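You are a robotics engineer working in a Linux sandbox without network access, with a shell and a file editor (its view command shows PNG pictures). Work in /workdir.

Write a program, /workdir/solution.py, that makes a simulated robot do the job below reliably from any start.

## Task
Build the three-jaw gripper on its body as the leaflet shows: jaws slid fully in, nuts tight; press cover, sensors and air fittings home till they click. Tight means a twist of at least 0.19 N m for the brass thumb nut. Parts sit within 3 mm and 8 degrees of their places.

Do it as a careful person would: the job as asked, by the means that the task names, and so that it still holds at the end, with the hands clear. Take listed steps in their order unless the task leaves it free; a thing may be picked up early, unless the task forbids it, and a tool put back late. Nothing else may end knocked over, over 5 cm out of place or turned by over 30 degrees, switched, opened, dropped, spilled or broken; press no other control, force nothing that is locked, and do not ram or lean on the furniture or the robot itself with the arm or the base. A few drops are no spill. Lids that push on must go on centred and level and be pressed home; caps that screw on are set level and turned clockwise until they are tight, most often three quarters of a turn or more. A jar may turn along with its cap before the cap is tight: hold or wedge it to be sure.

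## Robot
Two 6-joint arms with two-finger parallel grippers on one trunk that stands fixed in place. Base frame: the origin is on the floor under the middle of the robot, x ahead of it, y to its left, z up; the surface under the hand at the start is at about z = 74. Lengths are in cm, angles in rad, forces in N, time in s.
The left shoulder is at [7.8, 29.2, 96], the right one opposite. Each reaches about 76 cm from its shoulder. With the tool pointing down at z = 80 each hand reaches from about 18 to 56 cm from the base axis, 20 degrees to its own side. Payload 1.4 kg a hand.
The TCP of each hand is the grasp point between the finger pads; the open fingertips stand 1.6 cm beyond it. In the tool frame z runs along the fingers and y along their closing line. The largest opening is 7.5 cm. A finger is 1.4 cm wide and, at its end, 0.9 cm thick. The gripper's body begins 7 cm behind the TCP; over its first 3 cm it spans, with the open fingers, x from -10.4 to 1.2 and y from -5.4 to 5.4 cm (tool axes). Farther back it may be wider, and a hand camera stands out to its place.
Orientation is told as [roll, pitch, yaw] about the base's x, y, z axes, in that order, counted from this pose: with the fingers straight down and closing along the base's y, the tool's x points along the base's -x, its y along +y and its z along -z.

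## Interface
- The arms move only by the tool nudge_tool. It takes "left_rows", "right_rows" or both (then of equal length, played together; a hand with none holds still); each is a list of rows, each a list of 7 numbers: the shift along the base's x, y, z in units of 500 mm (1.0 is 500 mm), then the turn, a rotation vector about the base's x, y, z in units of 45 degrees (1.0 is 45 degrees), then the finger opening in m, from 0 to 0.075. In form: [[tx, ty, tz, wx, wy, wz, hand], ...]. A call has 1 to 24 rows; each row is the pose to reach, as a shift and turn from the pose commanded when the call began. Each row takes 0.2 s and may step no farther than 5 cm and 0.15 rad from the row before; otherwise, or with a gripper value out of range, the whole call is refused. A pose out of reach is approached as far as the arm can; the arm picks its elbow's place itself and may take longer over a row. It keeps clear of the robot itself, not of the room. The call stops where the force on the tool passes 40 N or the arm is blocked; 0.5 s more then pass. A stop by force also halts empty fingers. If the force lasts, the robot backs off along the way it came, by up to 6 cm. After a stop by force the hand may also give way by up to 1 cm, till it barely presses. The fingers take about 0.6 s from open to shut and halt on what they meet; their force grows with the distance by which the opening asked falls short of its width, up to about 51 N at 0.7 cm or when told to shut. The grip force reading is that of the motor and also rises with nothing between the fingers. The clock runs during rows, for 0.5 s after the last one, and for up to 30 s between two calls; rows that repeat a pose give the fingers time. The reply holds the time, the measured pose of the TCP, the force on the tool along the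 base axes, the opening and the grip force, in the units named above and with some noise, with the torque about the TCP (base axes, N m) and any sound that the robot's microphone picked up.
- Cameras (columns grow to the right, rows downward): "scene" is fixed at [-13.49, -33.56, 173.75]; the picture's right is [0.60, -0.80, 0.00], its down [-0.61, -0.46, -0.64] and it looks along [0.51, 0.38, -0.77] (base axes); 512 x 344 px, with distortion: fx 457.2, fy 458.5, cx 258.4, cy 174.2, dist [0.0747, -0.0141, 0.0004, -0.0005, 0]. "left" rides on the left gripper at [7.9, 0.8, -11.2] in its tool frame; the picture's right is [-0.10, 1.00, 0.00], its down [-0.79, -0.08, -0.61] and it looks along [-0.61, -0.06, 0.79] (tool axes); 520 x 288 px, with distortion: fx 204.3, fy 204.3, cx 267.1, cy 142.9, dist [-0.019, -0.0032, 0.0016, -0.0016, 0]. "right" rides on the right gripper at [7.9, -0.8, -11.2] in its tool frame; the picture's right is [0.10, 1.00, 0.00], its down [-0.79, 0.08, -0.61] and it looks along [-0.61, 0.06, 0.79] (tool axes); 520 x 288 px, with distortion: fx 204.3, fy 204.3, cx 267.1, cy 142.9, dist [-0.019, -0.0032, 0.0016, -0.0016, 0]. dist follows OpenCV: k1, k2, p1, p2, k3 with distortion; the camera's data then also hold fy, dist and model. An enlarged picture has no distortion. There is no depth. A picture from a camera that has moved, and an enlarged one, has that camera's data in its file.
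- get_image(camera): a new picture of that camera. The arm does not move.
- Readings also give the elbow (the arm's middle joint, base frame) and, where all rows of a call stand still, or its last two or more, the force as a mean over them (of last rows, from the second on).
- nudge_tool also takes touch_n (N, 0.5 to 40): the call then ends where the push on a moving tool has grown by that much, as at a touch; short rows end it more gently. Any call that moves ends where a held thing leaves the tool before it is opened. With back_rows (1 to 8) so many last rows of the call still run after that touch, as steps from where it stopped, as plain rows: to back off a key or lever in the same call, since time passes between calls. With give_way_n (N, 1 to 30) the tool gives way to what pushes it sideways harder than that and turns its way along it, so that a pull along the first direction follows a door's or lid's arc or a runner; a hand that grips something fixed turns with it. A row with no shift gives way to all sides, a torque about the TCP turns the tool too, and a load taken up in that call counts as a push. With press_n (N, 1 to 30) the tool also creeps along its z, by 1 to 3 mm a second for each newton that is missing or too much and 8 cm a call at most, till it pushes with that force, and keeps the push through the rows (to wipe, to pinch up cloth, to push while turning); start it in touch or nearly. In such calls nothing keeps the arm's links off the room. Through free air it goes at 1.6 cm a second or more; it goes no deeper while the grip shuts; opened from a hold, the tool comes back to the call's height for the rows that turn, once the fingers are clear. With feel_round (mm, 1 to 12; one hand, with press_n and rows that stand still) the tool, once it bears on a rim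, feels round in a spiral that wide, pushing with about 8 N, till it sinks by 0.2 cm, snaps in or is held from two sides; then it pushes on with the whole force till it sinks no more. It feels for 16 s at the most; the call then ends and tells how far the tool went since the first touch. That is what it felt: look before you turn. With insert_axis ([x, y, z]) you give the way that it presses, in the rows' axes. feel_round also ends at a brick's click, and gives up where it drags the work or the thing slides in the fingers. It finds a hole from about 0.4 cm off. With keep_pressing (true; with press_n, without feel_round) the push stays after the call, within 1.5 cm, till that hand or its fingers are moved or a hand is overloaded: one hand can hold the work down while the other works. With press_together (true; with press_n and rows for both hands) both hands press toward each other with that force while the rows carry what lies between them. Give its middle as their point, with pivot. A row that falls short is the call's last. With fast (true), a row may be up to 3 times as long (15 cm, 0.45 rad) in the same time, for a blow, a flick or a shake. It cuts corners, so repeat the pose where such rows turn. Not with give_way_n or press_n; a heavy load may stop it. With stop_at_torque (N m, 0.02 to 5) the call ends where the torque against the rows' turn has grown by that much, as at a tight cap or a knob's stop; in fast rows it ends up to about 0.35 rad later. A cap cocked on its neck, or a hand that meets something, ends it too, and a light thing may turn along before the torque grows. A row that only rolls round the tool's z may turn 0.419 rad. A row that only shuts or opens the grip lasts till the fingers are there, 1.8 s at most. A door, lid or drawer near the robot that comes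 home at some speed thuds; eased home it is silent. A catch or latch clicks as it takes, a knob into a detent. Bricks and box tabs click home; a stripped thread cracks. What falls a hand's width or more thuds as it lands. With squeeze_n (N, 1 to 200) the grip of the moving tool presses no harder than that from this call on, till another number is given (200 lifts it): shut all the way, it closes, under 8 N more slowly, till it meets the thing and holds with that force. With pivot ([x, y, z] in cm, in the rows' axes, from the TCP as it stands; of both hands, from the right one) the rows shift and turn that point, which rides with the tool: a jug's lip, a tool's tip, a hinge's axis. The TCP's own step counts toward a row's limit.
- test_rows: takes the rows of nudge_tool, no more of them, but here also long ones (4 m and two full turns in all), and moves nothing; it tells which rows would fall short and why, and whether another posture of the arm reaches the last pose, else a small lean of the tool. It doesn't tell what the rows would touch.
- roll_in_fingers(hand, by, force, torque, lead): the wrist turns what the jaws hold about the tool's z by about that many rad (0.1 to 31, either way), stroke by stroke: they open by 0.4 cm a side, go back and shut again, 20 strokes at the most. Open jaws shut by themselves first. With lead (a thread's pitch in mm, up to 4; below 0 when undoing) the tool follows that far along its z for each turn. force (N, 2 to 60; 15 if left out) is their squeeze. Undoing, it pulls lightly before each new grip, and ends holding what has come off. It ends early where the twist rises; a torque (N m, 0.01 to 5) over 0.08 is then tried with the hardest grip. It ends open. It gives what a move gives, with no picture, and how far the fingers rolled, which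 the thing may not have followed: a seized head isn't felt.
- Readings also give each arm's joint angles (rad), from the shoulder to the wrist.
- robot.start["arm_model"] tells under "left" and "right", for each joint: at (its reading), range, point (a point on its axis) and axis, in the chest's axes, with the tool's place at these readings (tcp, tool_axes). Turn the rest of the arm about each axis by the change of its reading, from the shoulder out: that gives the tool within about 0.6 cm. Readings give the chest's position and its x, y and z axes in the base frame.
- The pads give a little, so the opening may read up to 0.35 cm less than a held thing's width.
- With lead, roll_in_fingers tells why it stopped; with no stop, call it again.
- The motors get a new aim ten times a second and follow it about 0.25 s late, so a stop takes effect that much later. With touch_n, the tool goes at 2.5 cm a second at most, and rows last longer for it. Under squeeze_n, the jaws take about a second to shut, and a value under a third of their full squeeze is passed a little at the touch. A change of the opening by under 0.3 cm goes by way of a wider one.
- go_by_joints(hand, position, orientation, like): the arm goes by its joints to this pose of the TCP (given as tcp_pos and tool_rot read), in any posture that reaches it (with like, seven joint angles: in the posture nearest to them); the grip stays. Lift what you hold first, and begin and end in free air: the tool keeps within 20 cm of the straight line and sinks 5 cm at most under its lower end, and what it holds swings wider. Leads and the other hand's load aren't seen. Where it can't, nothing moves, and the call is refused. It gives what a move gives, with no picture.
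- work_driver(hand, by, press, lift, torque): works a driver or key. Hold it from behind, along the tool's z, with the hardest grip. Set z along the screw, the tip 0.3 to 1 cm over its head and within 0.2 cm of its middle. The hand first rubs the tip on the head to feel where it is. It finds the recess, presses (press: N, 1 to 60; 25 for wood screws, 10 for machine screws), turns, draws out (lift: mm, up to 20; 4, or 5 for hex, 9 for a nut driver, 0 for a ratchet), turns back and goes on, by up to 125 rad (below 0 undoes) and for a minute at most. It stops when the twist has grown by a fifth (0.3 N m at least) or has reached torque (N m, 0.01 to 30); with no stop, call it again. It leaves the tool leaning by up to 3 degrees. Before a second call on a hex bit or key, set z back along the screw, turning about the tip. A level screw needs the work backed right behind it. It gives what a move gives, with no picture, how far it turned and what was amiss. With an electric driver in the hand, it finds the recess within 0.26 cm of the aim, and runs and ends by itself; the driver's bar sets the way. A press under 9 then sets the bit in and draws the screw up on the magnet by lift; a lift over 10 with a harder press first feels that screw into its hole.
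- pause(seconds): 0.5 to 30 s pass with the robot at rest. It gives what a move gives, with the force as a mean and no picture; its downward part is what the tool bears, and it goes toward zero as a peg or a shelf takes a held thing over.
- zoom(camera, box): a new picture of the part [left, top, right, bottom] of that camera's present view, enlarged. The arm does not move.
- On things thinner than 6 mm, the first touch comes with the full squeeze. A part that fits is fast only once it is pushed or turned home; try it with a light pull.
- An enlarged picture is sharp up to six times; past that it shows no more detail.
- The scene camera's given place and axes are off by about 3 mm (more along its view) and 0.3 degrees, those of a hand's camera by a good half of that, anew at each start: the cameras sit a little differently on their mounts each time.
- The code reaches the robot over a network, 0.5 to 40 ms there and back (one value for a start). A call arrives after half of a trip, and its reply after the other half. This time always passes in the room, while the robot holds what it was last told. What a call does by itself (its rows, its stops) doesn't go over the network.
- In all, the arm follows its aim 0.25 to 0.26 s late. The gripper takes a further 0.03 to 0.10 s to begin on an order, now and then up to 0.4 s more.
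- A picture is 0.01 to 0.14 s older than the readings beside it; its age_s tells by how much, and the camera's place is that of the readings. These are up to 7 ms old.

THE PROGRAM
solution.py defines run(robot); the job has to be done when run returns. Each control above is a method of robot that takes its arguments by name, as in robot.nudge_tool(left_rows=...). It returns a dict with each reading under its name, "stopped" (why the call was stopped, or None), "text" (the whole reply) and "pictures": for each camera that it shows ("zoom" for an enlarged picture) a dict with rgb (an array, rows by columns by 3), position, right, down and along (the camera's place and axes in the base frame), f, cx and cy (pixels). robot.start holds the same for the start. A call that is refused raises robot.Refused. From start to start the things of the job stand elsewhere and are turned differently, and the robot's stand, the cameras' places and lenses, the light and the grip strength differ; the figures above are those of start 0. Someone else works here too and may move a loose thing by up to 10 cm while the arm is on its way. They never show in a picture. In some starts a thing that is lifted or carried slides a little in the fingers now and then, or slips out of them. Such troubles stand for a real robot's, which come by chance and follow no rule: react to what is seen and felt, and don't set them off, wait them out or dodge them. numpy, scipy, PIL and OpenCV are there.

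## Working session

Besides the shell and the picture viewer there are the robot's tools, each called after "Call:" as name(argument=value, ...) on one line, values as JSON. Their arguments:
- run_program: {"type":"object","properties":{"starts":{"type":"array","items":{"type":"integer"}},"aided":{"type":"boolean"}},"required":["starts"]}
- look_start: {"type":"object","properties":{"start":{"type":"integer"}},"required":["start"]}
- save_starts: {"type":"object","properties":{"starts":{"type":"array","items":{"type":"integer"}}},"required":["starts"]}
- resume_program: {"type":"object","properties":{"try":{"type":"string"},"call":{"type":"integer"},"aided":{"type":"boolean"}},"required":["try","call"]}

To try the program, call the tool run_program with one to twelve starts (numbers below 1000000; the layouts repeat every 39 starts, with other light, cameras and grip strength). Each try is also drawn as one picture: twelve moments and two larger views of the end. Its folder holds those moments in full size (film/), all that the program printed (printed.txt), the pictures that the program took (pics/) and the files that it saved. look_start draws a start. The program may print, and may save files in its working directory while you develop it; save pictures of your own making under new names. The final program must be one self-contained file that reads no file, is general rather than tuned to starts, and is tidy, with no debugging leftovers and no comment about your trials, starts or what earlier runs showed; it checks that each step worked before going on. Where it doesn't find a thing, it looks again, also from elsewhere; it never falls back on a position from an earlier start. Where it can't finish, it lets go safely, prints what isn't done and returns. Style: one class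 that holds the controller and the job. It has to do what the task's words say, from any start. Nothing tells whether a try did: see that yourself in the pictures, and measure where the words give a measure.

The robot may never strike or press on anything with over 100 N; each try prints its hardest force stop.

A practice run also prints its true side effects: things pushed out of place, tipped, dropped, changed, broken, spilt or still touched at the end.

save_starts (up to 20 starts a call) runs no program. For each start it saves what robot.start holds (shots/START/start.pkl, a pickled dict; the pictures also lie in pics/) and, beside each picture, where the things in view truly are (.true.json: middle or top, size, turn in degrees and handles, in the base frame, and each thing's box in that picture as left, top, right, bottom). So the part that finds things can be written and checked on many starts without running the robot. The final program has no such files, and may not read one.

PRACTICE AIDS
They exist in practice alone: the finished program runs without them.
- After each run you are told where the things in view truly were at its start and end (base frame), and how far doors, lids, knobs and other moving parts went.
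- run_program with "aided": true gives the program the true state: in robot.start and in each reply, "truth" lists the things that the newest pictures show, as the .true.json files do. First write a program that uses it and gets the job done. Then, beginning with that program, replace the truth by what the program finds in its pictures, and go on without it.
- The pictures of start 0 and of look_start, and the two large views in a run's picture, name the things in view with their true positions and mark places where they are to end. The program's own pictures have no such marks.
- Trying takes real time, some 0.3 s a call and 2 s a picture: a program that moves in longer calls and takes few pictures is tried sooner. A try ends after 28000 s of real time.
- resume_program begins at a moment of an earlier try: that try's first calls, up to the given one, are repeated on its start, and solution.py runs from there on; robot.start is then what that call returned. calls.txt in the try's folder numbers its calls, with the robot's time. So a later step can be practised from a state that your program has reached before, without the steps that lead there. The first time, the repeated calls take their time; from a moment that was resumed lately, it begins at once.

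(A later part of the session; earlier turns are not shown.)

```bash
cd /workdir; cat src/e_robot.py
```

```text
# -------------------------------------------------------------------------------------------------- the job

STIFFNESS = np.array([80.0, 80.0, 80.0, 10.0, 10.0, 10.0])  # of the joints, in N m per rad
FRICTION = np.array([0.005, 0.014, 0.007, 0.006, 0.006, 0.006])  # how far each joint trails its aim
DITHER = np.array([-0.009, 0.024, -0.016, -0.013, 0.012, -0.012])  # a shake that just breaks the joints loose
FADE = -1.4 * (1 - np.arange(11) / 10) * (-1) ** np.arange(11)
TRAVEL_HEIGHT = 91.0
MOUTH, FACE = 4.0, 3.5  # how far out of its seat a jaw stands with its nose before the slot, and at it
NOSE = (-2.5, 0.0, 0.0)
NUT_GRIP = np.array([0.0, 0.0, 0.8])
TIGHT = 0.19  # N m


class Trouble(Exception):
    """A step did not work out."""


def leaning(yaw, pitch):
    """The tool turned about the vertical, with its fingers leaning away from the camera's side by pitch."""
    return about(2, yaw) @ about(1, -np.asarray(pitch)) @ DOWN


def tool_at(point, turned, point_in_tool):
    return pose(point - apply(turned, point_in_tool)) @ turned


def rise(T):
    return [lift(height) @ T for height in (0, 2.5, 6)]


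def raised(arm, X, height):
    """The pose lifted, and drawn in so that the arm is not stretched straight, where its force reading runs wild."""
    poses = pose(height * UP + np.arange(0, 12, 0.5)[:, None] * unit((arm.base - X[:3, 3]) * (1, 1, 0))) @ X
    return poses[np.argmax(backward(arm, poses)[0][:, 2] > 0.5)]


def between(A, B, shares):
    shares = np.asarray(shares)[:, None]
    turned = pose(turn=shares * twist(B @ inv(A))[3:]) @ A
    turned[:, :3, 3] = A[:3, 3] + shares * (B[:3, 3] - A[:3, 3])
    return turned


class Assembly:
    def __init__(self, robot):
        self.robot = robot
        self.faults = (Trouble, robot.Refused, ValueError, cv2.error)
        self.arms = [Rec(**vars(linkage(hand, USUAL_OFFSETS)), nominal=linkage(hand), hand=hand, load=np.zeros(6),
                         opening=7.5, held=None, sights=[], shunned=[], parked=False, free=True, mounted=False)
                     for hand in HANDS]
        self.clicked = False
        self.note(robot.start)
        self.cameras = {name: make_view(picture) for name, picture in robot.start["pictures"].items()}
        for arm in self.arms:
            arm.command, arm.aim = arm.read, arm.q
            arm.mount = inv(arm.read) @ self.cameras[arm.hand].T
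        self.body = self.leaflet = None
        self.body_hint = (45, 0, 0), (10, 10, 0.1)
        self.leaflet_votes = np.zeros(LEAFLET_POSES.shape[:2])
        self.table, self.field = {}, None
        self.loose, self.built = [], []

    # ---- moving

    def note(self, reply):
        self.reply = reply
        self.clicked = self.clicked or any(word in str(reply.get("heard")) for word in ("snap", "click"))
        for arm in self.arms:
            turn = Rotation.from_euler("xyz", reply[arm.hand + "_tool_rot"]).as_rotvec()
            arm.read = pose(reply[arm.hand + "_tcp_pos"], turn) @ DOWN
            arm.q = true_angles(arm, backward(arm.nominal, arm.read)[0])
            arm.tool = forward(arm, arm.q)
            arm.width = reply[arm.hand + "_width"]
            arm.force = np.array(reply[arm.hand + "_ft_force"])
            arm.torque = np.array(reply[arm.hand + "_ft_torque"])

    def rows(self, arm, poses):
        rows = np.c_[(poses[:, :3, 3] - arm.command[:3, 3]) / 50, twist(poses @ inv(arm.command))[:, 3:] / (np.pi / 4),
                     [arm.opening / 100] * len(poses)]
        return {arm.hand + "_rows": rows.tolist()}

    def reaches(self, arm, X):
        """Whether the robot would let the tool go straight to this pose and a little below."""
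        poses = forward(arm.nominal, read_angles(arm, self.straight(arm, lift(-0.7) @ X)))
        return "robot's body" not in self.robot.test_rows(**self.rows(arm, poses))["text"]

    def play(self, arm, joints, **options):
        """Sends joint aims as rows, with rows put in where a step is too long."""
        poses = [arm.command]
        for X in forward(arm.nominal, read_angles(arm, np.asarray(joints))):
            step = twist(inv(poses[-1]) @ X)
            count = int(max(norm(step[:3]) / 4.9, norm(step[3:]) / 0.147)) + 1
            poses += list(between(poses[-1], X, np.arange(1, count + 1) / count))
        arm.parked = arm.free = False
        for first in range(1, len(poses), 24):
            part = np.array(poses[first:first + 24])
            self.moved(arm, part[-1], self.robot.nudge_tool(**self.rows(arm, part), **options))

    def moved(self, arm, command, reply):
        """Notes the reply to a move. One that fell short leaves the arm commanded to where it is."""
        self.note(reply)
        arm.command = command
        if reply["stopped"] or "out of reach" in reply["text"] and norm(command[:3, 3] - arm.read[:3, 3]) > 0.7:
            self.log("SHORT", reply["text"].split("out of reach")[-1][:120])
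            arm.command, arm.aim, arm.load = arm.read, arm.q, np.zeros(6)
        if reply["stopped"]:
            raise Trouble(f"the {arm.hand} arm was stopped: {reply['stopped']}")

    def paced(self, arm, path, speed):
        """Joint aims along a path, a row apart at this speed, and each ahead by its joint's friction."""
        poses = forward(arm, path)
        steps = twist(inv(poses[:-1]) @ poses[1:])
        rows = np.r_[0, np.cumsum(np.maximum(norm(steps[:, :3], axis=1) / (0.2 * speed),
                                             norm(steps[:, 3:], axis=1) / 0.125) + 1e-9)]
        marks = np.linspace(0, rows[-1], int(rows[-1]) + 2)
        joints = np.array([np.interp(marks, rows, column) for column in path.T]).T
        lead = np.zeros(6)
        for k, change in enumerate(np.diff(joints, axis=0), 1):
            lead = np.clip(lead + 6 * change, -FRICTION, FRICTION)
            joints[k] += lead
        return joints[1:]

    def straight(self, arm, *poses):
        """The joint path along straight lines from the present aim through the poses."""
        poses = [forward(arm, arm.aim), *poses]
        return np.vstack([attainable(arm, between(A, B, np.linspace(0, 1, 12))) for A, B in zip(poses, poses[1:])])

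    def move(self, arm, *poses, speed=10.0, force=(0, 0, 0), torque=(0, 0, 0), shake=0.0, **options):
        """Follows straight lines through the poses. The joints are aimed beyond them by as much as it takes for
        the held part, or the fingertips, to press with this force; a shake at the end breaks their friction."""
        path = self.straight(arm, *poses)
        rows, arm.aim = self.paced(arm, path, speed), path[-1]
        point = arm.held.T[:3, 3] if arm.held else TIP
        load = jacobian(arm, arm.aim, point).T @ np.r_[np.array(force) / 100, torque] / STIFFNESS
        ramp = int(np.abs((load - arm.load) * STIFFNESS).max() / 1.5) + 1
        rows = np.vstack([rows, *[rows[-1]] * (ramp - len(rows))])
        rows += arm.load + np.minimum(np.arange(1, len(rows) + 1) / ramp, 1)[:, None] * (load - arm.load)
        if shake:
            rows = np.vstack([rows[:-1], arm.aim + load + shake * FADE[:, None] * DITHER])
        arm.load = load
        self.play(arm, rows, **options)

    def settle(self, arm, X, shake=1.0):
        """Comes to rest at a pose in free air. What is left of the miss goes into the later aims."""
        self.move(arm, X, speed=8, shake=shake)
        if norm(arm.tool[:3, 3] - X[:3, 3]) < 1.2:
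            arm.command = between(arm.command, arm.read, [0.5])[0]

    def reach(self, arm, X):
        """Settles with the fingers round a part, again if they come to rest too far off."""
        for shake in (0.7, 0.7, 0.85):
            self.settle(arm, X, shake)
            miss = norm(apply(arm.tool, PAD) - apply(X, PAD))
            self.log("reach", apply(arm.tool, PAD) - apply(X, PAD))
            if miss < 0.22:
                break
        if miss > 0.7:
            raise Trouble(f"the {arm.hand} hand does not get to its place")

    def grip(self, arm, opening, rows=1, **options):
        arm.opening = float(np.clip(opening, 0, 7.5))
        aim = true_angles(arm, backward(arm.nominal, arm.command)[0])
        self.play(arm, [aim] * rows, **options)

    def clearance(self, arm, poses, width, things, near=3.0):
        """How far the hand at each pose, with what the arm holds, stays from the things and the table."""
        width = round(float(width), 1)
        points = hand_points(width)
        if arm and arm.held:
            points = np.vstack([points, apply(arm.held.T, arm.held.kind.shape.points[::7])])
        over_table, points = np.where(points[:, 2] > 0.7, 0.6, -0.1), apply(poses, points)
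        tops = [apply(T, UP * shape.points[:, 2].max()) for shape, T in things if shape.radius < 5]
        poked = distance(apply(inv(poses), np.reshape(tops, (-1, 3))), [(hand_shape(width), np.eye(4))], near + 0.3)
        return np.min([distance(points, things, near), poked - 0.3, (points[..., 2] - TABLE + over_table).min(1)], 0)

    def travel(self, arm, X):
        """Rises, crosses over at a safe height and comes down to the pose."""
        for other in self.arms:
            if other is not arm and not other.parked and X is not arm.home:
                self.park(other)
        here = forward(arm, arm.aim)
        things, best = self.things(), None
        for height in (TRAVEL_HEIGHT - 4, TRAVEL_HEIGHT, TRAVEL_HEIGHT + 4):
            A, B = [raised(arm, P, max(0.0, height - P[2, 3])) for P in (here, X)]
            qa, qb = attainable(arm, A), attainable(arm, B)
            middle = attainable(arm, pose(arm.base * (1, 1, 0) + (0, 0, 98))
                                @ about(2, (qa[0] + qb[0]) / 2) @ pose((36, 0, 0)) @ leaning(0, 0.3))
            for stops in ([qa, qb], [qa, middle, qb], [qa, np.r_[qa[0], middle[1:]], np.r_[qb[0], middle[1:]], qb]):
                over = np.vstack([np.linspace(a, b, 14) for a, b in zip(stops, stops[1:])])
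                room = self.clearance(arm, forward(arm, over), arm.opening, things).min()
                merit = min(room, 2.0) - 0.1 * len(stops) - 0.01 * height
                if best is None or merit > best[0]:
                    best = merit, room, A, B, over
                if room > 2:
                    break
            if best[1] > 2:
                break
        _, room, A, B, over = best
        down = attainable(arm, between(B, X, np.linspace(0, 1, 12)))
        rows = self.paced(arm, np.vstack([self.straight(arm, A), over, down]), 16 if arm.held else 21)
        arm.aim = down[-1]
        arm.load = np.zeros(6)
        self.play(arm, rows)
        self.restate(arm)
        if norm(arm.tool[:3, 3] - X[:3, 3]) > 3:
            arm.shunned.append(X)
            raise Trouble(f"the {arm.hand} arm does not get through")

    def visit(self, arm, X):
        """Travels to a viewpoint. Tells whether that worked."""
        try:
            self.travel(arm, X)
        except self.faults as trouble:
            self.recover(trouble)
            return False
        return True

    def restate(self, arm):
        """Gives the commanded pose in full, since rows tell only changes and their small errors add up."""
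        place, turn = arm.command[:3, 3], Rotation.from_matrix((arm.command @ DOWN)[:3, :3]).as_euler("xyz")
        with suppress(self.robot.Refused):
            self.moved(arm, arm.command, self.robot.go_by_joints(
                hand=arm.hand, position=place.tolist(), orientation=turn.tolist(),
                like=list(self.reply[arm.hand + "_joint angles"])))

    def park(self, arm):
        self.travel(arm, arm.home)
        arm.parked = True

    # ---- looking

    def things(self, but=None):
        """Everything that is known to stand on the table, and the robot's own stand."""
        fixed = [(BODY, self.body), (RACK, self.body), (LEAFLET, self.leaflet), (STAND, np.eye(4))]
        return ([(shape, T) for shape, T in fixed if T is not None]
                + [(part.kind.shape, part.T) for part in self.built + self.loose if part is not but])

    def look(self, arm=None, points=None, margin=1.0):
        """A picture of a hand's camera, or of the scene's, enlarged to these points and a margin round them."""
        name = arm.hand if arm else "scene"
        whole = self.cameras[name]
        whole.T = arm.tool @ arm.mount if arm else whole.T
        if points is None:
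            picture = self.robot.get_image(camera=name)["pictures"][name]
        else:
            uv = pixels(whole, points)
            margin *= whole.K[0, 0] / max(apply(inv(whole.T), points)[:, 2].mean(), 5)
            half = np.clip(((np.ptp(uv, axis=0) + 2 * margin) / whole.size).max(), 1 / 6, 0.9) * whole.size / 2
            middle = np.clip((uv.min(0) + uv.max(0)) / 2, half, whole.size - half)
            corners = np.round(np.r_[middle - half, middle + half]).astype(int).tolist()
            picture = self.robot.zoom(camera=name, box=corners)["pictures"]["zoom"]
        view = make_view(picture)
        view.T, view.name = whole.T, name
        if arm:
            view.covers = [(fingers(round(max(arm.width, 0.01), 2)), arm.tool)]
            view.covers += [(arm.held.kind.shape, arm.tool @ arm.held.T)] if arm.held else []
        return view

    def viewpoints(self, arm, point, away, pitches=(0.0, 0.2, 0.4)):
        """Free poses from which the hand's camera sees the point over its fingertips, with their joint angles."""
        azimuth = np.arctan2(*(point - arm.base)[1::-1])
        turned = leaning(azimuth + np.linspace(-0.9, 0.9, 7)[:, None], np.array(pitches)[None]).reshape(-1, 4, 4)
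        poses = tool_at(point, turned, arm.mount[:3, 3] + away * np.array([-0.34, 0, 0.94]))
        joints, room = backward(arm, poses)
        good = (room > 0.15) & (self.clearance(None, poses, 7.5, self.things(), 4.0) > 3)
        return poses[good], joints[good]

    def find_body(self, view, near=None):
        """The body's pose as this view has it, or None. Without a near pose the table's middle is searched."""
        guesses = [near] if near is not None else sweep(
            view, BODY, np.arange(30, 62, 0.4), np.arange(-22, 22, 0.4), np.radians([-20, -10, 0, 10, 20]), keep=3)
        guesses = [pose((s - 1) * (T[:3, 3] - view.T[:3, 3])) @ T @ about(2, a)
                   for T in guesses for s in (0.95, 1, 1.05) for a in (-0.08, 0, 0.08)]
        sigma = (1, 1, 1, 0.05, 0.05, 0.08) if view.covers else (1, 1, 0.3, 0.005, 0.005, 0.08)
        fits = [track(view, BODY, T, sigma, self.things()[4:], (10, 7, 5, 3, 2, 2), 5)
                for T in slide(view, BODY, guesses, 80, shrink=3)]
        T, support = max(fits, key=lambda fit: fit[1], default=(None, 0))
        self.show(view, "body", [(BODY, T)], support)
        return T if support > 0.55 else None

    def calibrate_mount(self, arm):
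        """Corrects the camera's place on the hand by the outline of the fingers."""
        shape, ray = fingers(7.5, False), unit(-CAMERA)
        view = self.look(arm, apply(arm.tool, shape.points[shape.points[:, 2] > -2]), 0.5)
        view.covers = [(mesh([box(-9, 3, -9, 9, -7, -4.2)]), arm.tool)]
        guesses = slide(view, shape, arm.tool @ pose(np.linspace(-0.5, 0.5, 5)[:, None] * ray), 24, keep=5)
        T, support = max((track(view, shape, T, [0.17] * 3 + [0.003] * 3, (), (6, 4, 3, 2, 2), 3, arm.tool, False)
                          for T in [arm.tool, *guesses]), key=lambda fit: fit[1])
        self.show(view, "fingers", [(shape, T)], support)
        if support > 0.75:
            arm.mount, arm.mounted = inv(T) @ view.T, True

    def calibrate_joints(self):
        """Fits the joint offsets of both arms, and the body's place, to all sights of the body."""
        middle = lift(4.0)

        def misses(x):
            body = pose((x[0], x[1], TABLE), x[2] * UP) @ middle
            out = [np.ravel((x[3:].reshape(2, 6) - USUAL_OFFSETS) / OFFSET_SPREAD),
                   (x[:3] - self.body_hint[0]) / self.body_hint[1]]
            for arm, offsets in zip(self.arms, x[3:].reshape(2, 6)):
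                if arm.sights:
                    joints, seen = map(np.array, zip(*arm.sights))
                    links = linkage(arm.hand, offsets)
                    miss = twist(inv(body) @ forward(links, true_angles(links, joints)) @ arm.mount @ seen @ middle)
                    out.append(np.ravel(miss / (0.1, 0.1, 0.1, 0.006, 0.006, 0.006)))
            return np.concatenate(out)

        first = np.r_[self.body[:2, 3], twist(self.body)[5], self.arms[0].offsets, self.arms[1].offsets]
        fit = least_squares(misses, first, loss="soft_l1", f_scale=2.0, x_scale="jac")
        self.body = pose((*fit.x[:2], TABLE), fit.x[2] * UP)
        for arm, offsets in zip(self.arms, fit.x[3:].reshape(2, 6)):
            arm.aim, arm.base, arm.offsets = arm.aim + offsets - arm.offsets, linkage(arm.hand, offsets).base, offsets
        self.note(self.reply)
        self.log("calibration", fit.x, np.sqrt(np.mean(fit.fun[15:] ** 2)))

    def calibrate(self, arm):
        """Looks at the body from five postures that differ as much as may be."""
        used = []
        for away in (33, 28, 24, 28, 24, 30, 26, 30):
            middle = apply(self.body, (-1.5, 0, 3))
            poses, joints = self.viewpoints(arm, middle, away, (-0.2, 0.0, 0.2, 0.45, 0.6))
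            if not len(poses):
                continue
            unlike = norm(joints[:, None] - used, axis=2).min(1) if used else -np.abs(joints[:, 5]) - joints[:, 1]
            used.append(joints[unlike.argmax()])
            if not self.visit(arm, poses[unlike.argmax()]):
                continue
            if arm.sights:
                T = self.find_body(self.look(arm, apply(self.body, BODY.points[:16]), 0.3), self.body)
            else:
                T = self.find_body(self.look(arm))
            if T is not None:
                arm.sights.append((read_angles(arm, arm.q), inv(arm.tool @ arm.mount) @ T))
                if not arm.mounted and len(used) > 1:
                    self.calibrate_mount(arm)
                self.calibrate_joints()
                if len(arm.sights) in (1, 5):
                    self.find_leaflet(self.look(arm))
            if len(arm.sights) == 5:
                return
        if len(arm.sights) < 3:
            raise Trouble(f"the {arm.hand} camera does not find the gripper's body")

    def find_leaflet(self, view):
        """Lets one more view vote on the leaflet's pose: there is to be paper inside its rim and table outside."""
        paper = (self.colours(view)["grey"] - 0.5) * (paint(view, view.covers + self.things()[:2]) == 0)
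        for k, poses in enumerate(LEAFLET_POSES):
            uv = pixels(view, apply(poses, LEAFLET_RIM))
            i, j = np.moveaxis(np.clip(uv + 0.5, 0, view.size - 1).astype(int), -1, 0)
            within, without = np.split(paper[j, i] * inside(view, uv), 2, 1)
            self.leaflet_votes[k] += (within - without).sum(1)
        self.leaflet = LEAFLET_POSES.reshape(-1, 4, 4)[self.leaflet_votes.argmax()]
        self.show(view, "leaflet", [(LEAFLET, self.leaflet)], twist(self.leaflet))

    def floor(self, place):
        """The height of what a loose part stands on at this place."""
        x, y, _ = apply(inv(self.body), place)
        return TABLE + PLATE * (-9.76 < x < 6.55 and abs(y) < 7.12)

    def prepare(self):
        """Finds the body and the leaflet, and calibrates both arms."""
        for arm, side in zip(self.arms, (1, -1)):
            arm.home = pose(arm.base + (0, 0, 2)) @ about(2, side * 0.9) @ pose((33, 0, 0)) @ leaning(0, 0.2)
            self.park(arm)
        self.body = pose((45, 0, TABLE))
        scene = self.look()
        seen = self.find_body(scene)
        if seen is not None:
            seen = self.find_body(self.look(None, apply(seen, BODY.points[:16])), seen)
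        if seen is not None:
            self.body = pose((*seen[:2, 3], TABLE), twist(seen)[5] * UP)
            self.body_hint = twist(seen)[[0, 1, 5]], (0.5, 0.5, 0.006)
        self.find_leaflet(scene)
        for arm in self.arms:
            self.calibrate(arm)
```

```bash
cd /workdir; grep -n "left the tool" runs/045_start151/calls.txt | cut -c1-300; head -3 runs/045_start151/calls.txt | cut -c1-300; ls runs/045_start151/pics | wc -l; ls runs/045_start151/pics | head -5; ls runs/045_start151/film
```

```text
1 2.1 s nudge_tool
2 2.9 s go_by_joints
3 5.2 s nudge_tool
2006
000_left.json
000_left.png
000_right.json
000_right.png
000_scene.json
00_0s.png
01_41s.png
02_112s.png
03_184s.png
04_357s.png
05_546s.png
06_759s.png
07_941s.png
08_1290s.png
09_1587s.png
10_2056s.png
11_2266s.png
```

```bash
cd /workdir; cat src/b_parts.py src/d_detect.py
```

```text
# ------------------------------------------------------------------------------------------------ the parts
# The body's frame: the origin on the table under the bore, x away from the ports.

PLATE, BORE_FLOOR, LEDGE, BODY_TOP, PORT_TOP = 0.8, 2.2, 4.274, 5.64, 3.24
PORT_X, FITTING_PORTS, SENSOR_PORTS = -7.99, (-1.3, 1.3), (-3.9, 3.9)
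SLOTS = np.arange(3) * 2 * np.pi / 3
STUD_RADIUS, STUD_TOP = 3.84, 5.9

BODY = mesh([box(-9.76, 6.55, -7.12, 7.12, 0, PLATE), box(-9.357, -5.847, -5.263, 5.263, PLATE, PORT_TOP),
             lathe([(5.78, PLATE), (5.78, LEDGE), (2.09, LEDGE), (2.09, BORE_FLOOR)], sides=48)]
            + [sector(2.14, 4.99, gap, z0, z1, start) for start in SLOTS
               for gap, z0, z1 in ((1.133, LEDGE, 4.917), (0.747, 4.917, BODY_TOP))]
            + [lathe([(1.1, PORT_TOP), (1.1, PORT_TOP + 0.01), (0.506, PORT_TOP + 0.01), (0.506, PORT_TOP)],
                     "print", (PORT_X, y), tube=True) for y in FITTING_PORTS + SENSOR_PORTS])
RACK = mesh([box(4.6, 8.4, -34, -12.5, 0, 2.2)])
LEAFLET = mesh([loft([[(0, y, 0), (13.5, y, 27.3), (19.4, y, 0)] for y in (-21, 21)], "print",
                     [(9.7 + z / 4, 0, z / 2 + 0.7, 9.7 - z / 4, 21, z / 2 + 0.7, 0) for z in range(0, 28, 2)])])
LEAFLET_RIM = np.vstack([[(0.5 * z - out, y, z) for z, out in lower for y in np.linspace(-19, 19, 9)]
                         + [(0.5 * z, side * y, z) for z in (2, 5, 8) for y in sides for side in (1, -1)]
                         for lower, sides in (([(0.4, 0), (1, 0)], (17, 19.5, 20.6)),
                                              ([(0, 0.4), (0, 1.2)], (21.5, 22.5, 25)))])
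LEAFLET_POSES = pose([(x, y, TABLE) for x in np.arange(55, 83, 0.5) for y in np.arange(-36, 36, 1.0)],
                     np.arange(-0.36, 0.37, 0.04)[:, None, None] * UP)
STAND = mesh([box(-10, 16.6, -44, 44, 72, 85.7), box(-10, 15, -8, 8, 85, 130)]
             + [lathe([(5, 85), (5, 102)], at=base[:2]) for base in ARM_BASE.values()])


def kind(name, count, colour, solids, axial=True):
    return Rec(name=name, count=count, colour=colour, shape=mesh(solids), axial=axial)


RING = kind("ring", 1, "red", [
    lathe([(0.89, 0), (1.84, 0), (1.95, 0.11), (1.95, 1.09), (1.84, 1.2), (0.89, 1.2)], "red", sides=32, tube=True)])
PISTON = kind("piston", 1, "grey", [
    lathe([(1.8, 0), (2.0, 0.3), (2.0, 0.7), (1.32, 0.7), (1.32, 2.1), (0.59, 2.1), (0.59, 3.4)], sides=32)])
JAW = kind("jaw", 3, "grey", [
    box(-2.52, 1.24, -1.05, 1.05, 0, 0.6, nose=(0.27, 0.12)),
    box(-2.52, 1.24, -0.68, 0.68, 0.6, 1.26, nose=(0.2, 0.12)), box(-1.33, 1.23, -0.68, 0.68, 1.26, 1.75),
    lathe([(0.29, 1.75), (0.29, 5.8), (0.2, STUD_TOP)], sides=16)], False)
COVER = kind("cover", 1, "grey", [
    lathe([(2.3, 0), (2.3, 1.04), (2.22, 1.12), (1.89, 1.12), (1.89, 1.32), (1.81, 1.4)], sides=40)])
BLOCK = kind("block", 3, "blue", [
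    box(-1.21, 2.19, -1.1, 1.1, 0.18, 1.36, "blue"), box(1.34, 2.19, -1.1, 1.1, 1.36, 2.31, "blue"),
    box(-1.21, 2.19, -1.1, -0.75, 0, 0.18, "blue"), box(-1.21, 2.19, 0.75, 1.1, 0, 0.18, "blue"),
    lathe([(0.34, 1.36), (0.34, 1.365), (0.33, 1.365), (0.33, 1.36)], "blue", sides=16, tube=True)], False)
SLEEVE = kind("sleeve", 3, "green", [
    lathe([(0.33, 0), (0.93, 0), (1, 0.07), (1, 2.13), (0.93, 2.2), (0.41, 2.2), (0.33, 2.12)], "green", tube=True)])
NUT = kind("nut", 3, "brass", [
    lathe([(0.31, 0), (0.6, 0), (0.6, 0.41), (1.18, 0.41), (1.18, 1.4), (0.31, 1.4)], "brass", tube=True)])
FITTING = kind("fitting", 2, "blue", [
    lathe([(0.42, 0), (0.5, 0.08), (0.5, 1.3), (0.8, 1.3), (0.8, 2.12)]),
    lathe([(0.75, 2.12), (0.75, 3.9), (0.65, 4.0), (0.28, 4.0), (0.28, 3.5)], "blue")])
SENSOR = kind("sensor", 2, "orange", [
    lathe([(0.32, 0), (0.4, 0.08), (0.4, 1.28), (0.65, 1.28), (0.65, 2.1)]),
    lathe([(0.69, 2.1), (0.69, 4.53), (0.61, 4.61)], "orange"), lathe([(0.4, 4.61), (0.4, 5.32), (0.32, 5.4)])])
KINDS = (RING, PISTON, JAW, COVER, BLOCK, SLEEVE, NUT, FITTING, SENSOR)


def resting(kind, *downs):
    """The part's poses on a level surface, with each of these directions of its own pointing down."""
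    turns = [about(0, np.pi) if down[2] == 1 else pose(turn=swing(unit(np.array(down, float)), -UP)) for down in downs]
    return [lift(-apply(T, kind.shape.points)[:, 2].min()) @ T for T in turns]


def releases(kind, rest, height, share):
    """Poses from which a part falls into a rest: this high, and tilted this share of the way to toppling."""
    bulk = kind.shape.hull[:, 3:6].prod(1)
    weight, points = apply(rest, bulk @ kind.shape.hull[:, :3] / bulk.sum()), apply(rest, kind.shape.points)
    feet = (points - weight)[points[:, 2] < 0.12]
    tilts = share * np.arctan2(np.minimum(feet.max(0), -feet.min(0))[1::-1], weight[2])
    turns = [about(axis, sign * tilts[axis]) for axis, sign in ((1, -1), (1, 1), (0, -1), (0, 1)) if tilts[axis] > 0.12]
    turns = turns[:4 if not kind.axial else 1 if abs(rest[2, 2]) > 0.99 else 2] if share else [np.eye(4)]
    poses = [pose(weight) @ turn @ pose(-weight) @ rest for turn in turns]
    return [lift(height - apply(T, kind.shape.points)[:, 2].min()) @ T for T in poses]


RING.rests = resting(RING, -UP, (1, 0, 0))
PISTON.rests = resting(PISTON, -UP, (0.9, 0, 0.44))
JAW.rests = resting(JAW, -UP, (0, 1, 0.14), (0, -1, 0.14), (1, 0, 0), (-0.9, 0, 0.44))
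COVER.rests = resting(COVER, -UP, (1, 0, 0))
BLOCK.rests = resting(BLOCK, -UP, (1, 0, 0), (-1, 0, 0), (0, 1, 0), (0, -1, 0), (-0.35, 0, 0.94))
SLEEVE.rests = resting(SLEEVE, -UP, (1, 0, 0))
NUT.rests = resting(NUT, -UP, (1, 0, 0), UP, (0.58, 0, -0.81))
FITTING.rests = resting(FITTING, -UP, (1, 0, 0.025))
SENSOR.rests = resting(SENSOR, -UP, (1, 0, 0))

# Where a part may be pinched: the pads' point on it, its width there, the turns about its axis (None: any) and the
# fingers' pitches in degrees. The steep ones serve to turn round and stand up a part that has fallen over.
USUAL = (-45, -38, -32, -25, -15, -5, 5, 12, 18, 24, 30, 36, 42, 48, 53, 58, 63)
STEEP = (-144, -132, -120, -108, -95, -82, -70, -62, -54, 72, 84, 96, 108, 120, 132, 144)
FROM_BELOW = (-170, -155, 160, 175)
RING.holds = [((0, 0, 1.15), 3.9, None, USUAL[:7]), ((0.05, 0, 1.27), 3.9, None, (12, 18)),
              ((0.2, 0, 1.38), 3.9, None, (24, 30, 36, 42)), ((0, 0, 1.15), 3.9, None, (55, 63))]
PISTON.holds = [((0, 0, 2.95), 1.18, None, USUAL + STEEP[6:11]), ((0, 0, 1.75), 2.64, None, STEEP + USUAL[:2])]
JAW.holds = [((0, 0, 2.95), 0.6, None, USUAL), ((0, 0, 4.0), 0.6, None, STEEP + USUAL[:2] + USUAL[-2:])]
COVER.holds = [((0, 0, 0.95), 4.6, None, USUAL), ((-0.4, 0, 1.0), 4.6, None, (45, 48))]
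BLOCK.holds = [((0.2, 0, 1.05), 2.2, (0, np.pi), USUAL), ((0.5, 0, 0.7), 2.2, (0, np.pi), STEEP + FROM_BELOW),
               ((0.49, 0, 1.05), 3.4, (np.pi / 2, -np.pi / 2), USUAL + STEEP)]
SLEEVE.holds = [((0, 0, 1.6), 2.0, None, USUAL), ((0, 0, 1.1), 2.0, None, STEEP)]
NUT.holds = [((0, 0, 1.05), 2.4, None, USUAL), ((0, 0, 0.75), 2.4, None, STEEP + FROM_BELOW)]
FITTING.holds = [((0, 0, 3.2), 1.5, None, USUAL + STEEP)]
SENSOR.holds = [((0, 0, 3.9), 1.38, None, USUAL + STEEP), ((0, 0, 2.7), 1.38, None, STEEP[1::2] + (48, -45))]
def table_tone(view, things):
    """The commonest tone where the view shows the table in front of the robot, or None."""
    i, j = np.mgrid[2:view.size[0]:5, 2:view.size[1]:5].reshape(2, -1)
    x, y, _ = ground(view, np.c_[i, j], TABLE).T
    free = (x > 20) & (x < 70) & (np.abs(y) < 50) & (grown(paint(view, [*view.covers, *things]), 4)[j, i] == 0)
    samples = tones(view)[j[free], i[free]]
    samples = samples[samples[:, 1] - samples[:, 0] < -0.08]
    return np.median(samples, 0) if len(samples) > 500 else None


def colour_match(view, likeness, known, kind, T, reach):
    """Slides the part over the picture to where its colour fills it and ends at its rim."""
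    middle = apply(T, kind.shape.middle)
    per_cm = view.K[0, 0] / apply(inv(view.T), middle)[2]
    shrink = max(1.0, per_cm / 8)
    rim, margin = max(2, int(0.35 * per_cm / shrink)), int(reach * per_cm / shrink)
    uv = pixels(view, apply(T, kind.shape.points))
    corner, size = uv.min(0) - (rim + 1) * shrink, (np.ptp(uv, axis=0) / shrink).astype(int) + 2 * rim + 3
    body = paint(view, [(kind.shape, T)], [kind.colour], corner, size, shrink)
    around = grown(body, rim) - body
    warp = np.c_[np.eye(2) * shrink, corner + (0.5 - margin) * shrink - 0.5]
    seen, alike = [cv2.warpAffine(m, warp, tuple(size + 2 * margin), flags=cv2.INTER_LINEAR | cv2.WARP_INVERSE_MAP)
                   for m in (known, likeness * known)]
    shown, filled, spilt = [cv2.matchTemplate(m, t.astype(np.float32), cv2.TM_CCORR)
                            for m, t in ((seen, body), (alike, body), (alike, around))]
    match = (filled - 0.3 * (shown - filled)) / (shown + spilt + 0.3 * (body.sum() - shown) + 1)
    _, best, _, at = cv2.minMaxLoc(match)
    return best, shifted(view, T, kind.shape.middle, (np.array(at) - margin) * shrink)


def colour_guesses(view, likeness, known, kind, uv, reach, floor):
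    """For each way that the part can rest, the turns at which its colour best matches the picture round a pixel."""
    coloured = kind.shape.points[kind.shape.faces[kind.shape.colours == kind.colour]].reshape(-1, 3)
    centre = np.median(coloured, 0) if kind is JAW else (coloured.min(0) + coloured.max(0)) / 2
    for number, rest in enumerate(kind.rests):
        matches = []
        for yaw in [0.0] if kind.axial and abs(rest[2, 2]) > 0.99 else np.arange(0, 2 * np.pi, np.pi / 9):
            T = about(2, yaw) @ rest
            middle = apply(T, centre)
            T = pose(ground(view, uv, floor(ground(view, uv, TABLE + PLATE + middle[2])) + middle[2]) - middle) @ T
            matches.append((*colour_match(view, likeness, known, kind, T, reach), kind, number))
        yield from sorted(matches, key=lambda m: -m[0])[:3 if number else 6]


def identify(view, likeness, known, colour, uv, reach, floor, things):
    """The part of this colour that best explains the picture round a pixel, as a record, or None."""
    guesses = [guess for kind in KINDS if kind.colour == colour
               for guess in colour_guesses(view, likeness, known, kind, uv, reach, floor)]
    fits, top = [], max(guess[0] for guess in guesses)
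    for match, T, kind, number in guesses:
        if match < max(0.25, top - 0.2):
            continue
        rest, eye, middle = kind.rests[number], view.T[:3, 3], apply(T, kind.shape.middle)
        height = apply(rest, kind.shape.middle)[2]
        height += floor(ground(view, pixels(view, middle), TABLE + PLATE + height))
        T = pose((middle - eye) * (height - middle[2]) / (middle[2] - eye[2])) @ T
        tilt = 0.06 if number else 0.012
        sigma = np.abs(np.r_[rest[:3, :3].T @ (1, 1, 0.3), rest[:3, :3].T @ (tilt, tilt, 0.3)])
        far = max(3, int(0.35 * view.K[0, 0] / norm(middle - eye)))
        T, support = track(view, kind.shape, T, sigma, things, (far, (far + 2) // 2, 2, 2), max(1.5, far / 3))
        score = support * colour_match(view, likeness, known, kind, T, 0)[0] - 0.05 * (number > 0)
        fits.append(Rec(kind=kind, T=T, rest=number, score=score, sigma=sigma))
    fits = sorted(fits, key=lambda fit: -fit.score)[:3]
    for fit in (fit for fit in fits if fit.score > max(0.12, fits[0].score - 0.12) or fit is fits[0]):
        fit.T, support = polish(view, fit.kind.shape, fit.T, fit.sigma, things)
        fit.score = support * colour_match(view, likeness, known, fit.kind, fit.T, 0)[0] - 0.05 * (fit.rest > 0)
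    return max(fits, key=lambda fit: fit.score, default=None)


def follow(view, part, slack, things):
    """The pose of a part that is known to within this slack, and the share of its edges that the view bears out."""
    shape = part.kind.shape
    last, tilt = (righted(part.T, shape.middle, UP), 0.004) if part.T[2, 2] > 0.995 else (part.T, 0.04)
    sigma = np.r_[[slack] * 3, np.abs(last[:3, :3].T @ (tilt, tilt, 0.05))]
    fits = [track(view, shape, T, sigma, things, (10, 6, 4, 3, 2), prior=last)
            for T in [last] + slide(view, shape, [last], 50, things)]
    return polish(view, shape, max(fits, key=lambda fit: fit[1])[0], sigma, things, last)


def open_ground(view, colour, things):
    """Where in the picture this colour would tell of a loose part."""
    masking = [(shape, T) for shape, T in things if colour == "grey" or {colour, "print"} & set(shape.colours)]
    blocked = paint(view, masking, None if colour == "grey" else [colour, "print"]) | paint(view, view.covers)
    return 1 - grown(blocked, 1 + view.K[0, 0] / 250).astype(np.float32)


def blobs(view, likeness, least):
    """Patches of a colour that are about a part's size, as their pixel, their place and their span."""
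    mask = cv2.morphologyEx((likeness > 0.5).astype(np.uint8), cv2.MORPH_OPEN, np.ones((2, 2)))
    _, _, boxes, centres = cv2.connectedComponentsWithStats(mask)
    for size, uv in zip(boxes[1:], centres[1:]):
        place = ground(view, uv, TABLE + 1.2)
        per_cm = view.K[0, 0] / apply(inv(view.T), place)[2]
        area, span = size[4] / per_cm ** 2, size[2:4].max() / per_cm
        if per_cm > 3 and least < area < 50 and span < 14 and 16 < place[0] < 85 and abs(place[1]) < 66:
            yield uv, place, span
```

```bash
cd /workdir; ls runs/045_start151/pics | grep json | sed -n '1,3p'; python3 - <<'E'
import json,glob,os
fs=sorted(glob.glob('runs/045_start151/pics/*.json'), key=lambda f:int(os.path.basename(f).split('_')[0]))
print(len(fs))
d=json.load(open(fs[500])); print(fs[500], d)
E
awk '$2>900 && $2<1150' runs/045_start151/calls.txt | awk '{printf "%s %s %s | ", $1,$2,$4} NR%8==0{print ""}'
```

```text
000_left.json
000_right.json
000_scene.json
1003
runs/045_start151/pics/1391_zoom.json {'position': [41.83, 19.67, 100.42], 'right': [0.3663, 0.9304, 0.0115], 'down': [0.5994, -0.2454, 0.7619], 'along': [0.7117, -0.2722, -0.6476], 'f': 1133.5, 'cx': 1365.3, 'cy': 363.1, 'age_s': 0.046}
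685 900.2 nudge_tool | 686 900.9 nudge_tool | 687 901.6 nudge_tool | 688 902.4 nudge_tool | 689 903.5 nudge_tool | 690 904.8 nudge_tool | 691 904.9 zoom | 692 907.3 nudge_tool | 
693 910.3 nudge_tool | 694 911.0 go_by_joints | 695 911.0 get_image | 696 911.4 zoom | 697 913.2 nudge_tool | 698 913.2 test_rows | 699 914.3 nudge_tool | 700 914.4 zoom | 
701 915.5 nudge_tool | 702 918.2 nudge_tool | 703 918.3 zoom | 704 919.6 nudge_tool | 705 920.7 nudge_tool | 706 920.7 zoom | 707 923.9 nudge_tool | 708 924.6 go_by_joints | 
709 924.7 zoom | 710 925.4 zoom | 711 929.5 nudge_tool | 712 929.5 zoom | 713 930.1 zoom | 714 933.1 nudge_tool | 715 933.2 zoom | 716 934.0 zoom | 
717 938.0 nudge_tool | 718 938.8 nudge_tool | 719 939.9 nudge_tool | 720 941.2 nudge_tool | 721 941.2 zoom | 722 947.7 nudge_tool | 723 949.4 nudge_tool | 724 950.1 go_by_joints | 
725 950.1 zoom | 726 954.7 nudge_tool | 727 955.8 nudge_tool | 728 958.5 nudge_tool | 729 961.3 nudge_tool | 730 963.8 nudge_tool | 731 964.5 nudge_tool | 732 965.7 nudge_tool | 
733 971.0 nudge_tool | 734 972.9 nudge_tool | 735 973.0 zoom | 736 976.9 nudge_tool | 737 979.7 nudge_tool | 738 980.8 nudge_tool | 739 983.5 nudge_tool | 740 986.3 nudge_tool | 
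741 988.8 nudge_tool | 742 989.5 nudge_tool | 743 990.7 nudge_tool | 744 996.0 nudge_tool | 745 998.0 nudge_tool | 746 998.0 zoom | 747 1002.0 nudge_tool | 748 1003.1 nudge_tool | 
749 1005.9 nudge_tool | 750 1008.6 nudge_tool | 751 1011.2 nudge_tool | 752 1012.0 nudge_tool | 753 1012.9 nudge_tool | 754 1018.3 nudge_tool | 755 1020.2 nudge_tool | 756 1020.2 zoom | 
757 1024.5 nudge_tool | 758 1025.7 nudge_tool | 759 1028.4 nudge_tool | 760 1031.2 nudge_tool | 761 1033.9 nudge_tool | 762 1034.6 nudge_tool | 763 1035.7 nudge_tool | 764 1041.1 nudge_tool | 
765 1043.0 nudge_tool | 766 1043.0 zoom | 767 1047.3 nudge_tool | 768 1048.5 nudge_tool | 769 1051.2 nudge_tool | 770 1054.0 nudge_tool | 771 1056.5 nudge_tool | 772 1057.2 nudge_tool | 
773 1058.3 nudge_tool | 774 1063.7 nudge_tool | 775 1065.6 nudge_tool | 776 1065.6 zoom | 777 1069.7 nudge_tool | 778 1070.8 nudge_tool | 779 1073.6 nudge_tool | 780 1076.3 nudge_tool | 
781 1078.9 nudge_tool | 782 1079.6 nudge_tool | 783 1080.7 nudge_tool | 784 1086.1 nudge_tool | 785 1088.0 nudge_tool | 786 1088.0 zoom | 787 1091.9 nudge_tool | 788 1093.1 nudge_tool | 
789 1094.2 nudge_tool | 790 1095.3 nudge_tool | 791 1096.5 nudge_tool | 792 1097.6 nudge_tool | 793 1098.7 nudge_tool | 794 1100.0 nudge_tool | 795 1101.1 nudge_tool | 796 1102.2 nudge_tool | 
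797 1103.3 nudge_tool | 798 1104.5 nudge_tool | 799 1105.6 nudge_tool | 800 1106.8 nudge_tool | 801 1107.8 nudge_tool | 802 1108.5 nudge_tool | 803 1109.6 nudge_tool | 804 1115.0 nudge_tool | 
805 1116.9 nudge_tool | 806 1116.9 zoom | 807 1120.8 nudge_tool | 808 1121.9 nudge_tool | 809 1123.0 nudge_tool | 810 1124.2 nudge_tool | 811 1125.3 nudge_tool | 812 1126.4 nudge_tool | 
813 1127.6 nudge_tool | 814 1128.7 nudge_tool | 815 1129.8 nudge_tool | 816 1131.0 nudge_tool | 817 1132.1 nudge_tool | 818 1133.2 nudge_tool | 819 1134.3 nudge_tool | 820 1135.5 nudge_tool | 
821 1136.4 nudge_tool | 822 1137.1 nudge_tool | 823 1138.3 nudge_tool | 824 1143.6 nudge_tool | 825 1145.6 nudge_tool | 826 1145.7 zoom | 827 1149.2 nudge_tool | 
```

```bash
cd /workdir; awk '$2>1150 && $2<1330' runs/045_start151/calls.txt | awk '{printf "%s %s %s | ", $1,$2,substr($4,1,5)} NR%8==0{print ""}'; echo; cat dev/v.py | head -30
```

```text
828 1150.4 nudge | 829 1151.5 nudge | 830 1152.6 nudge | 831 1153.8 nudge | 832 1154.9 nudge | 833 1156.0 nudge | 834 1157.2 nudge | 835 1158.3 nudge | 
836 1159.4 nudge | 837 1160.6 nudge | 838 1161.7 nudge | 839 1162.8 nudge | 840 1164.0 nudge | 841 1164.9 nudge | 842 1165.6 nudge | 843 1166.8 nudge | 
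844 1172.1 nudge | 845 1174.0 nudge | 846 1174.0 zoom | 847 1177.9 nudge | 848 1179.0 nudge | 849 1180.1 nudge | 850 1181.3 nudge | 851 1182.4 nudge | 
852 1183.5 nudge | 853 1184.7 nudge | 854 1185.8 nudge | 855 1186.9 nudge | 856 1188.1 nudge | 857 1189.2 nudge | 858 1189.9 nudge | 859 1190.7 nudge | 
860 1191.5 nudge | 861 1192.2 nudge | 862 1192.9 nudge | 863 1193.7 nudge | 864 1194.4 nudge | 865 1195.1 nudge | 866 1195.8 nudge | 867 1196.6 nudge | 
868 1197.5 nudge | 869 1198.7 nudge | 870 1198.7 zoom | 871 1200.6 nudge | 872 1203.6 nudge | 873 1204.3 go_by | 874 1204.4 get_i | 875 1204.5 zoom | 
876 1205.2 zoom | 877 1205.5 zoom | 878 1207.4 nudge | 879 1207.4 test_ | 880 1208.5 nudge | 881 1208.5 zoom | 882 1209.6 nudge | 883 1212.4 nudge | 
884 1212.4 zoom | 885 1213.7 nudge | 886 1214.8 nudge | 887 1215.8 nudge | 888 1216.5 nudge | 889 1217.7 nudge | 890 1219.4 nudge | 891 1219.4 get_i | 
892 1219.6 zoom | 893 1223.3 nudge | 894 1224.1 go_by | 895 1224.1 get_i | 896 1224.2 zoom | 897 1226.5 nudge | 898 1227.3 go_by | 899 1227.3 get_i | 
900 1227.5 zoom | 901 1230.0 nudge | 902 1230.7 go_by | 903 1230.7 get_i | 904 1230.8 zoom | 905 1231.3 zoom | 906 1231.6 zoom | 907 1232.1 zoom | 
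908 1232.4 zoom | 909 1233.4 nudge | 910 1234.3 nudge | 911 1235.5 nudge | 912 1235.5 get_i | 913 1235.7 zoom | 914 1236.0 zoom | 915 1236.2 zoom | 
916 1240.1 nudge | 917 1240.8 go_by | 918 1240.8 get_i | 919 1241.0 zoom | 920 1243.3 nudge | 921 1244.0 go_by | 922 1244.1 get_i | 923 1244.2 zoom | 
924 1244.6 zoom | 925 1246.6 nudge | 926 1247.3 go_by | 927 1247.3 get_i | 928 1247.4 zoom | 929 1247.8 zoom | 930 1248.2 zoom | 931 1248.4 zoom | 
932 1249.5 nudge | 933 1250.5 nudge | 934 1251.4 nudge | 935 1251.4 get_i | 936 1253.8 nudge | 937 1254.5 go_by | 938 1254.5 get_i | 939 1254.8 zoom | 
940 1256.9 nudge | 941 1257.6 go_by | 942 1257.6 get_i | 943 1257.8 zoom | 944 1260.6 nudge | 945 1261.3 go_by | 946 1261.3 get_i | 947 1261.5 zoom | 
948 1261.8 zoom | 949 1262.2 zoom | 950 1266.2 nudge | 951 1266.9 go_by | 952 1271.8 nudge | 953 1272.6 go_by | 954 1275.5 nudge | 955 1275.5 zoom | 
956 1276.5 nudge | 957 1277.4 nudge | 958 1279.1 nudge | 959 1279.2 get_i | 960 1282.6 nudge | 961 1283.3 go_by | 962 1283.3 get_i | 963 1283.5 zoom | 
964 1285.9 nudge | 965 1286.7 go_by | 966 1286.7 get_i | 967 1286.8 zoom | 968 1287.1 zoom | 969 1287.4 zoom | 970 1287.8 zoom | 971 1287.8 zoom | 
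972 1289.8 nudge | 973 1290.6 go_by | 974 1290.6 get_i | 975 1292.3 nudge | 976 1293.1 go_by | 977 1293.1 get_i | 978 1295.5 nudge | 979 1296.3 go_by | 
980 1296.3 get_i | 981 1296.5 zoom | 982 1299.5 nudge | 983 1300.3 go_by | 984 1300.3 get_i | 985 1302.4 nudge | 986 1303.1 go_by | 987 1303.2 get_i | 
988 1303.3 zoom | 989 1305.6 nudge | 990 1306.3 go_by | 991 1309.5 nudge | 992 1310.2 go_by | 993 1310.2 get_i | 994 1310.4 zoom | 995 1313.0 nudge | 
996 1313.7 go_by | 997 1313.7 get_i | 998 1313.8 zoom | 999 1316.0 nudge | 1000 1316.7 go_by | 1001 1316.7 get_i | 1002 1316.9 zoom | 1003 1317.1 zoom | 
1004 1317.4 zoom | 1005 1317.5 zoom | 1006 1318.0 zoom | 1007 1318.7 zoom | 1008 1319.5 zoom | 1009 1319.9 zoom | 1010 1320.8 zoom | 1011 1321.8 zoom | 
1012 1321.9 zoom | 1013 1323.8 nudge | 1014 1324.5 go_by | 1015 1324.5 get_i | 1016 1324.8 zoom | 1017 1326.9 nudge | 1018 1327.7 go_by | 1019 1327.7 get_i | 
1020 1327.8 zoom | 
import sys,glob,cv2,numpy as np; sys.path.insert(0,'/workdir/dev')
from lib import sheet
# v.py cols scale pattern...
fs=[f for p in sys.argv[3:] for f in sorted(glob.glob('/workdir/runs/'+p)) if f[-3:] in('jpg','png')]; ims=[]
for f in fs:
    im=cv2.imread(f)[...,::-1].copy(); im=cv2.resize(im,(1040,int(1040*im.shape[0]/im.shape[1]))); cv2.putText(im,f.split('/')[3][4:].replace('start','s')+' '+f.split('/')[-1][:-4],(8,36),0,1.2,(0,255,255),3); ims.append(im)
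sheet(ims,int(sys.argv[1]),'/workdir/tmp/m.png',float(sys.argv[2])); print(len(ims))
```

```bash
cd /workdir; ls runs/045_start151/pics | grep png | awk -F_ '$1>=870 && $1<=960' | tr '\n' ' '; python3 dev/v.py 3 0.42 '045_start151/pics/87[4-7]_*' '045_start151/pics/88[0-9]_*' '045_start151/pics/89[0-9]_*' '045_start151/pics/90[0-4]_*'
```

```text
886_zoom.png 907_zoom.png 931_zoom.png 935_right.png 936_zoom.png 937_zoom.png 938_zoom.png 942_zoom.png 945_zoom.png 952_right.png 953_zoom.png 957_right.png 958_zoom.png 1
```

View /workdir/tmp/m.png

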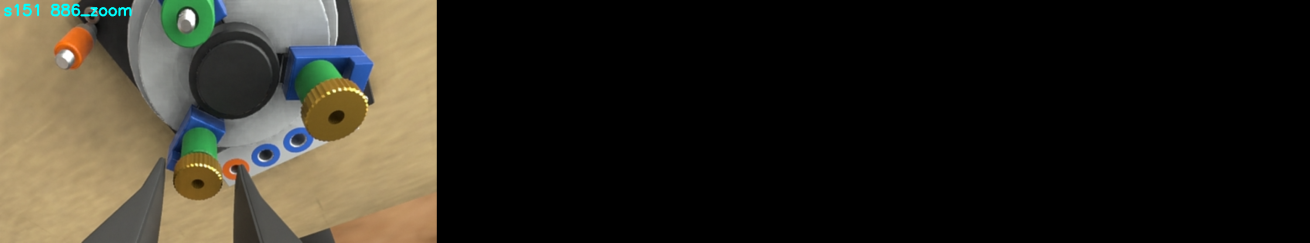

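```bash
cd /workdir; ls runs/045_start151/pics | grep png | awk -F_ '$1>=935 && $1<=1000' | sort -n | tr '\n' ' '; python3 dev/v.py 3 0.42 '045_start151/pics/93[5-9]_*' '045_start151/pics/94[0-9]_*' '045_start151/pics/95[0-9]_*' '045_start151/pics/96[0-6]_*'
```

```text
935_right.png 936_zoom.png 937_zoom.png 938_zoom.png 942_zoom.png 945_zoom.png 952_right.png 953_zoom.png 957_right.png 958_zoom.png 961_right.png 962_zoom.png 965_right.png 966_zoom.png 967_zoom.png 968_zoom.png 969_zoom.png 970_zoom.png 974_right.png 975_zoom.png 976_zoom.png 977_zoom.png 980_right.png 981_zoom.png 984_right.png 985_zoom.png 986_zoom.png 989_right.png 990_zoom.png 991_zoom.png 992_zoom.png 993_zoom.png 997_right.png 1000_right.png 14
```

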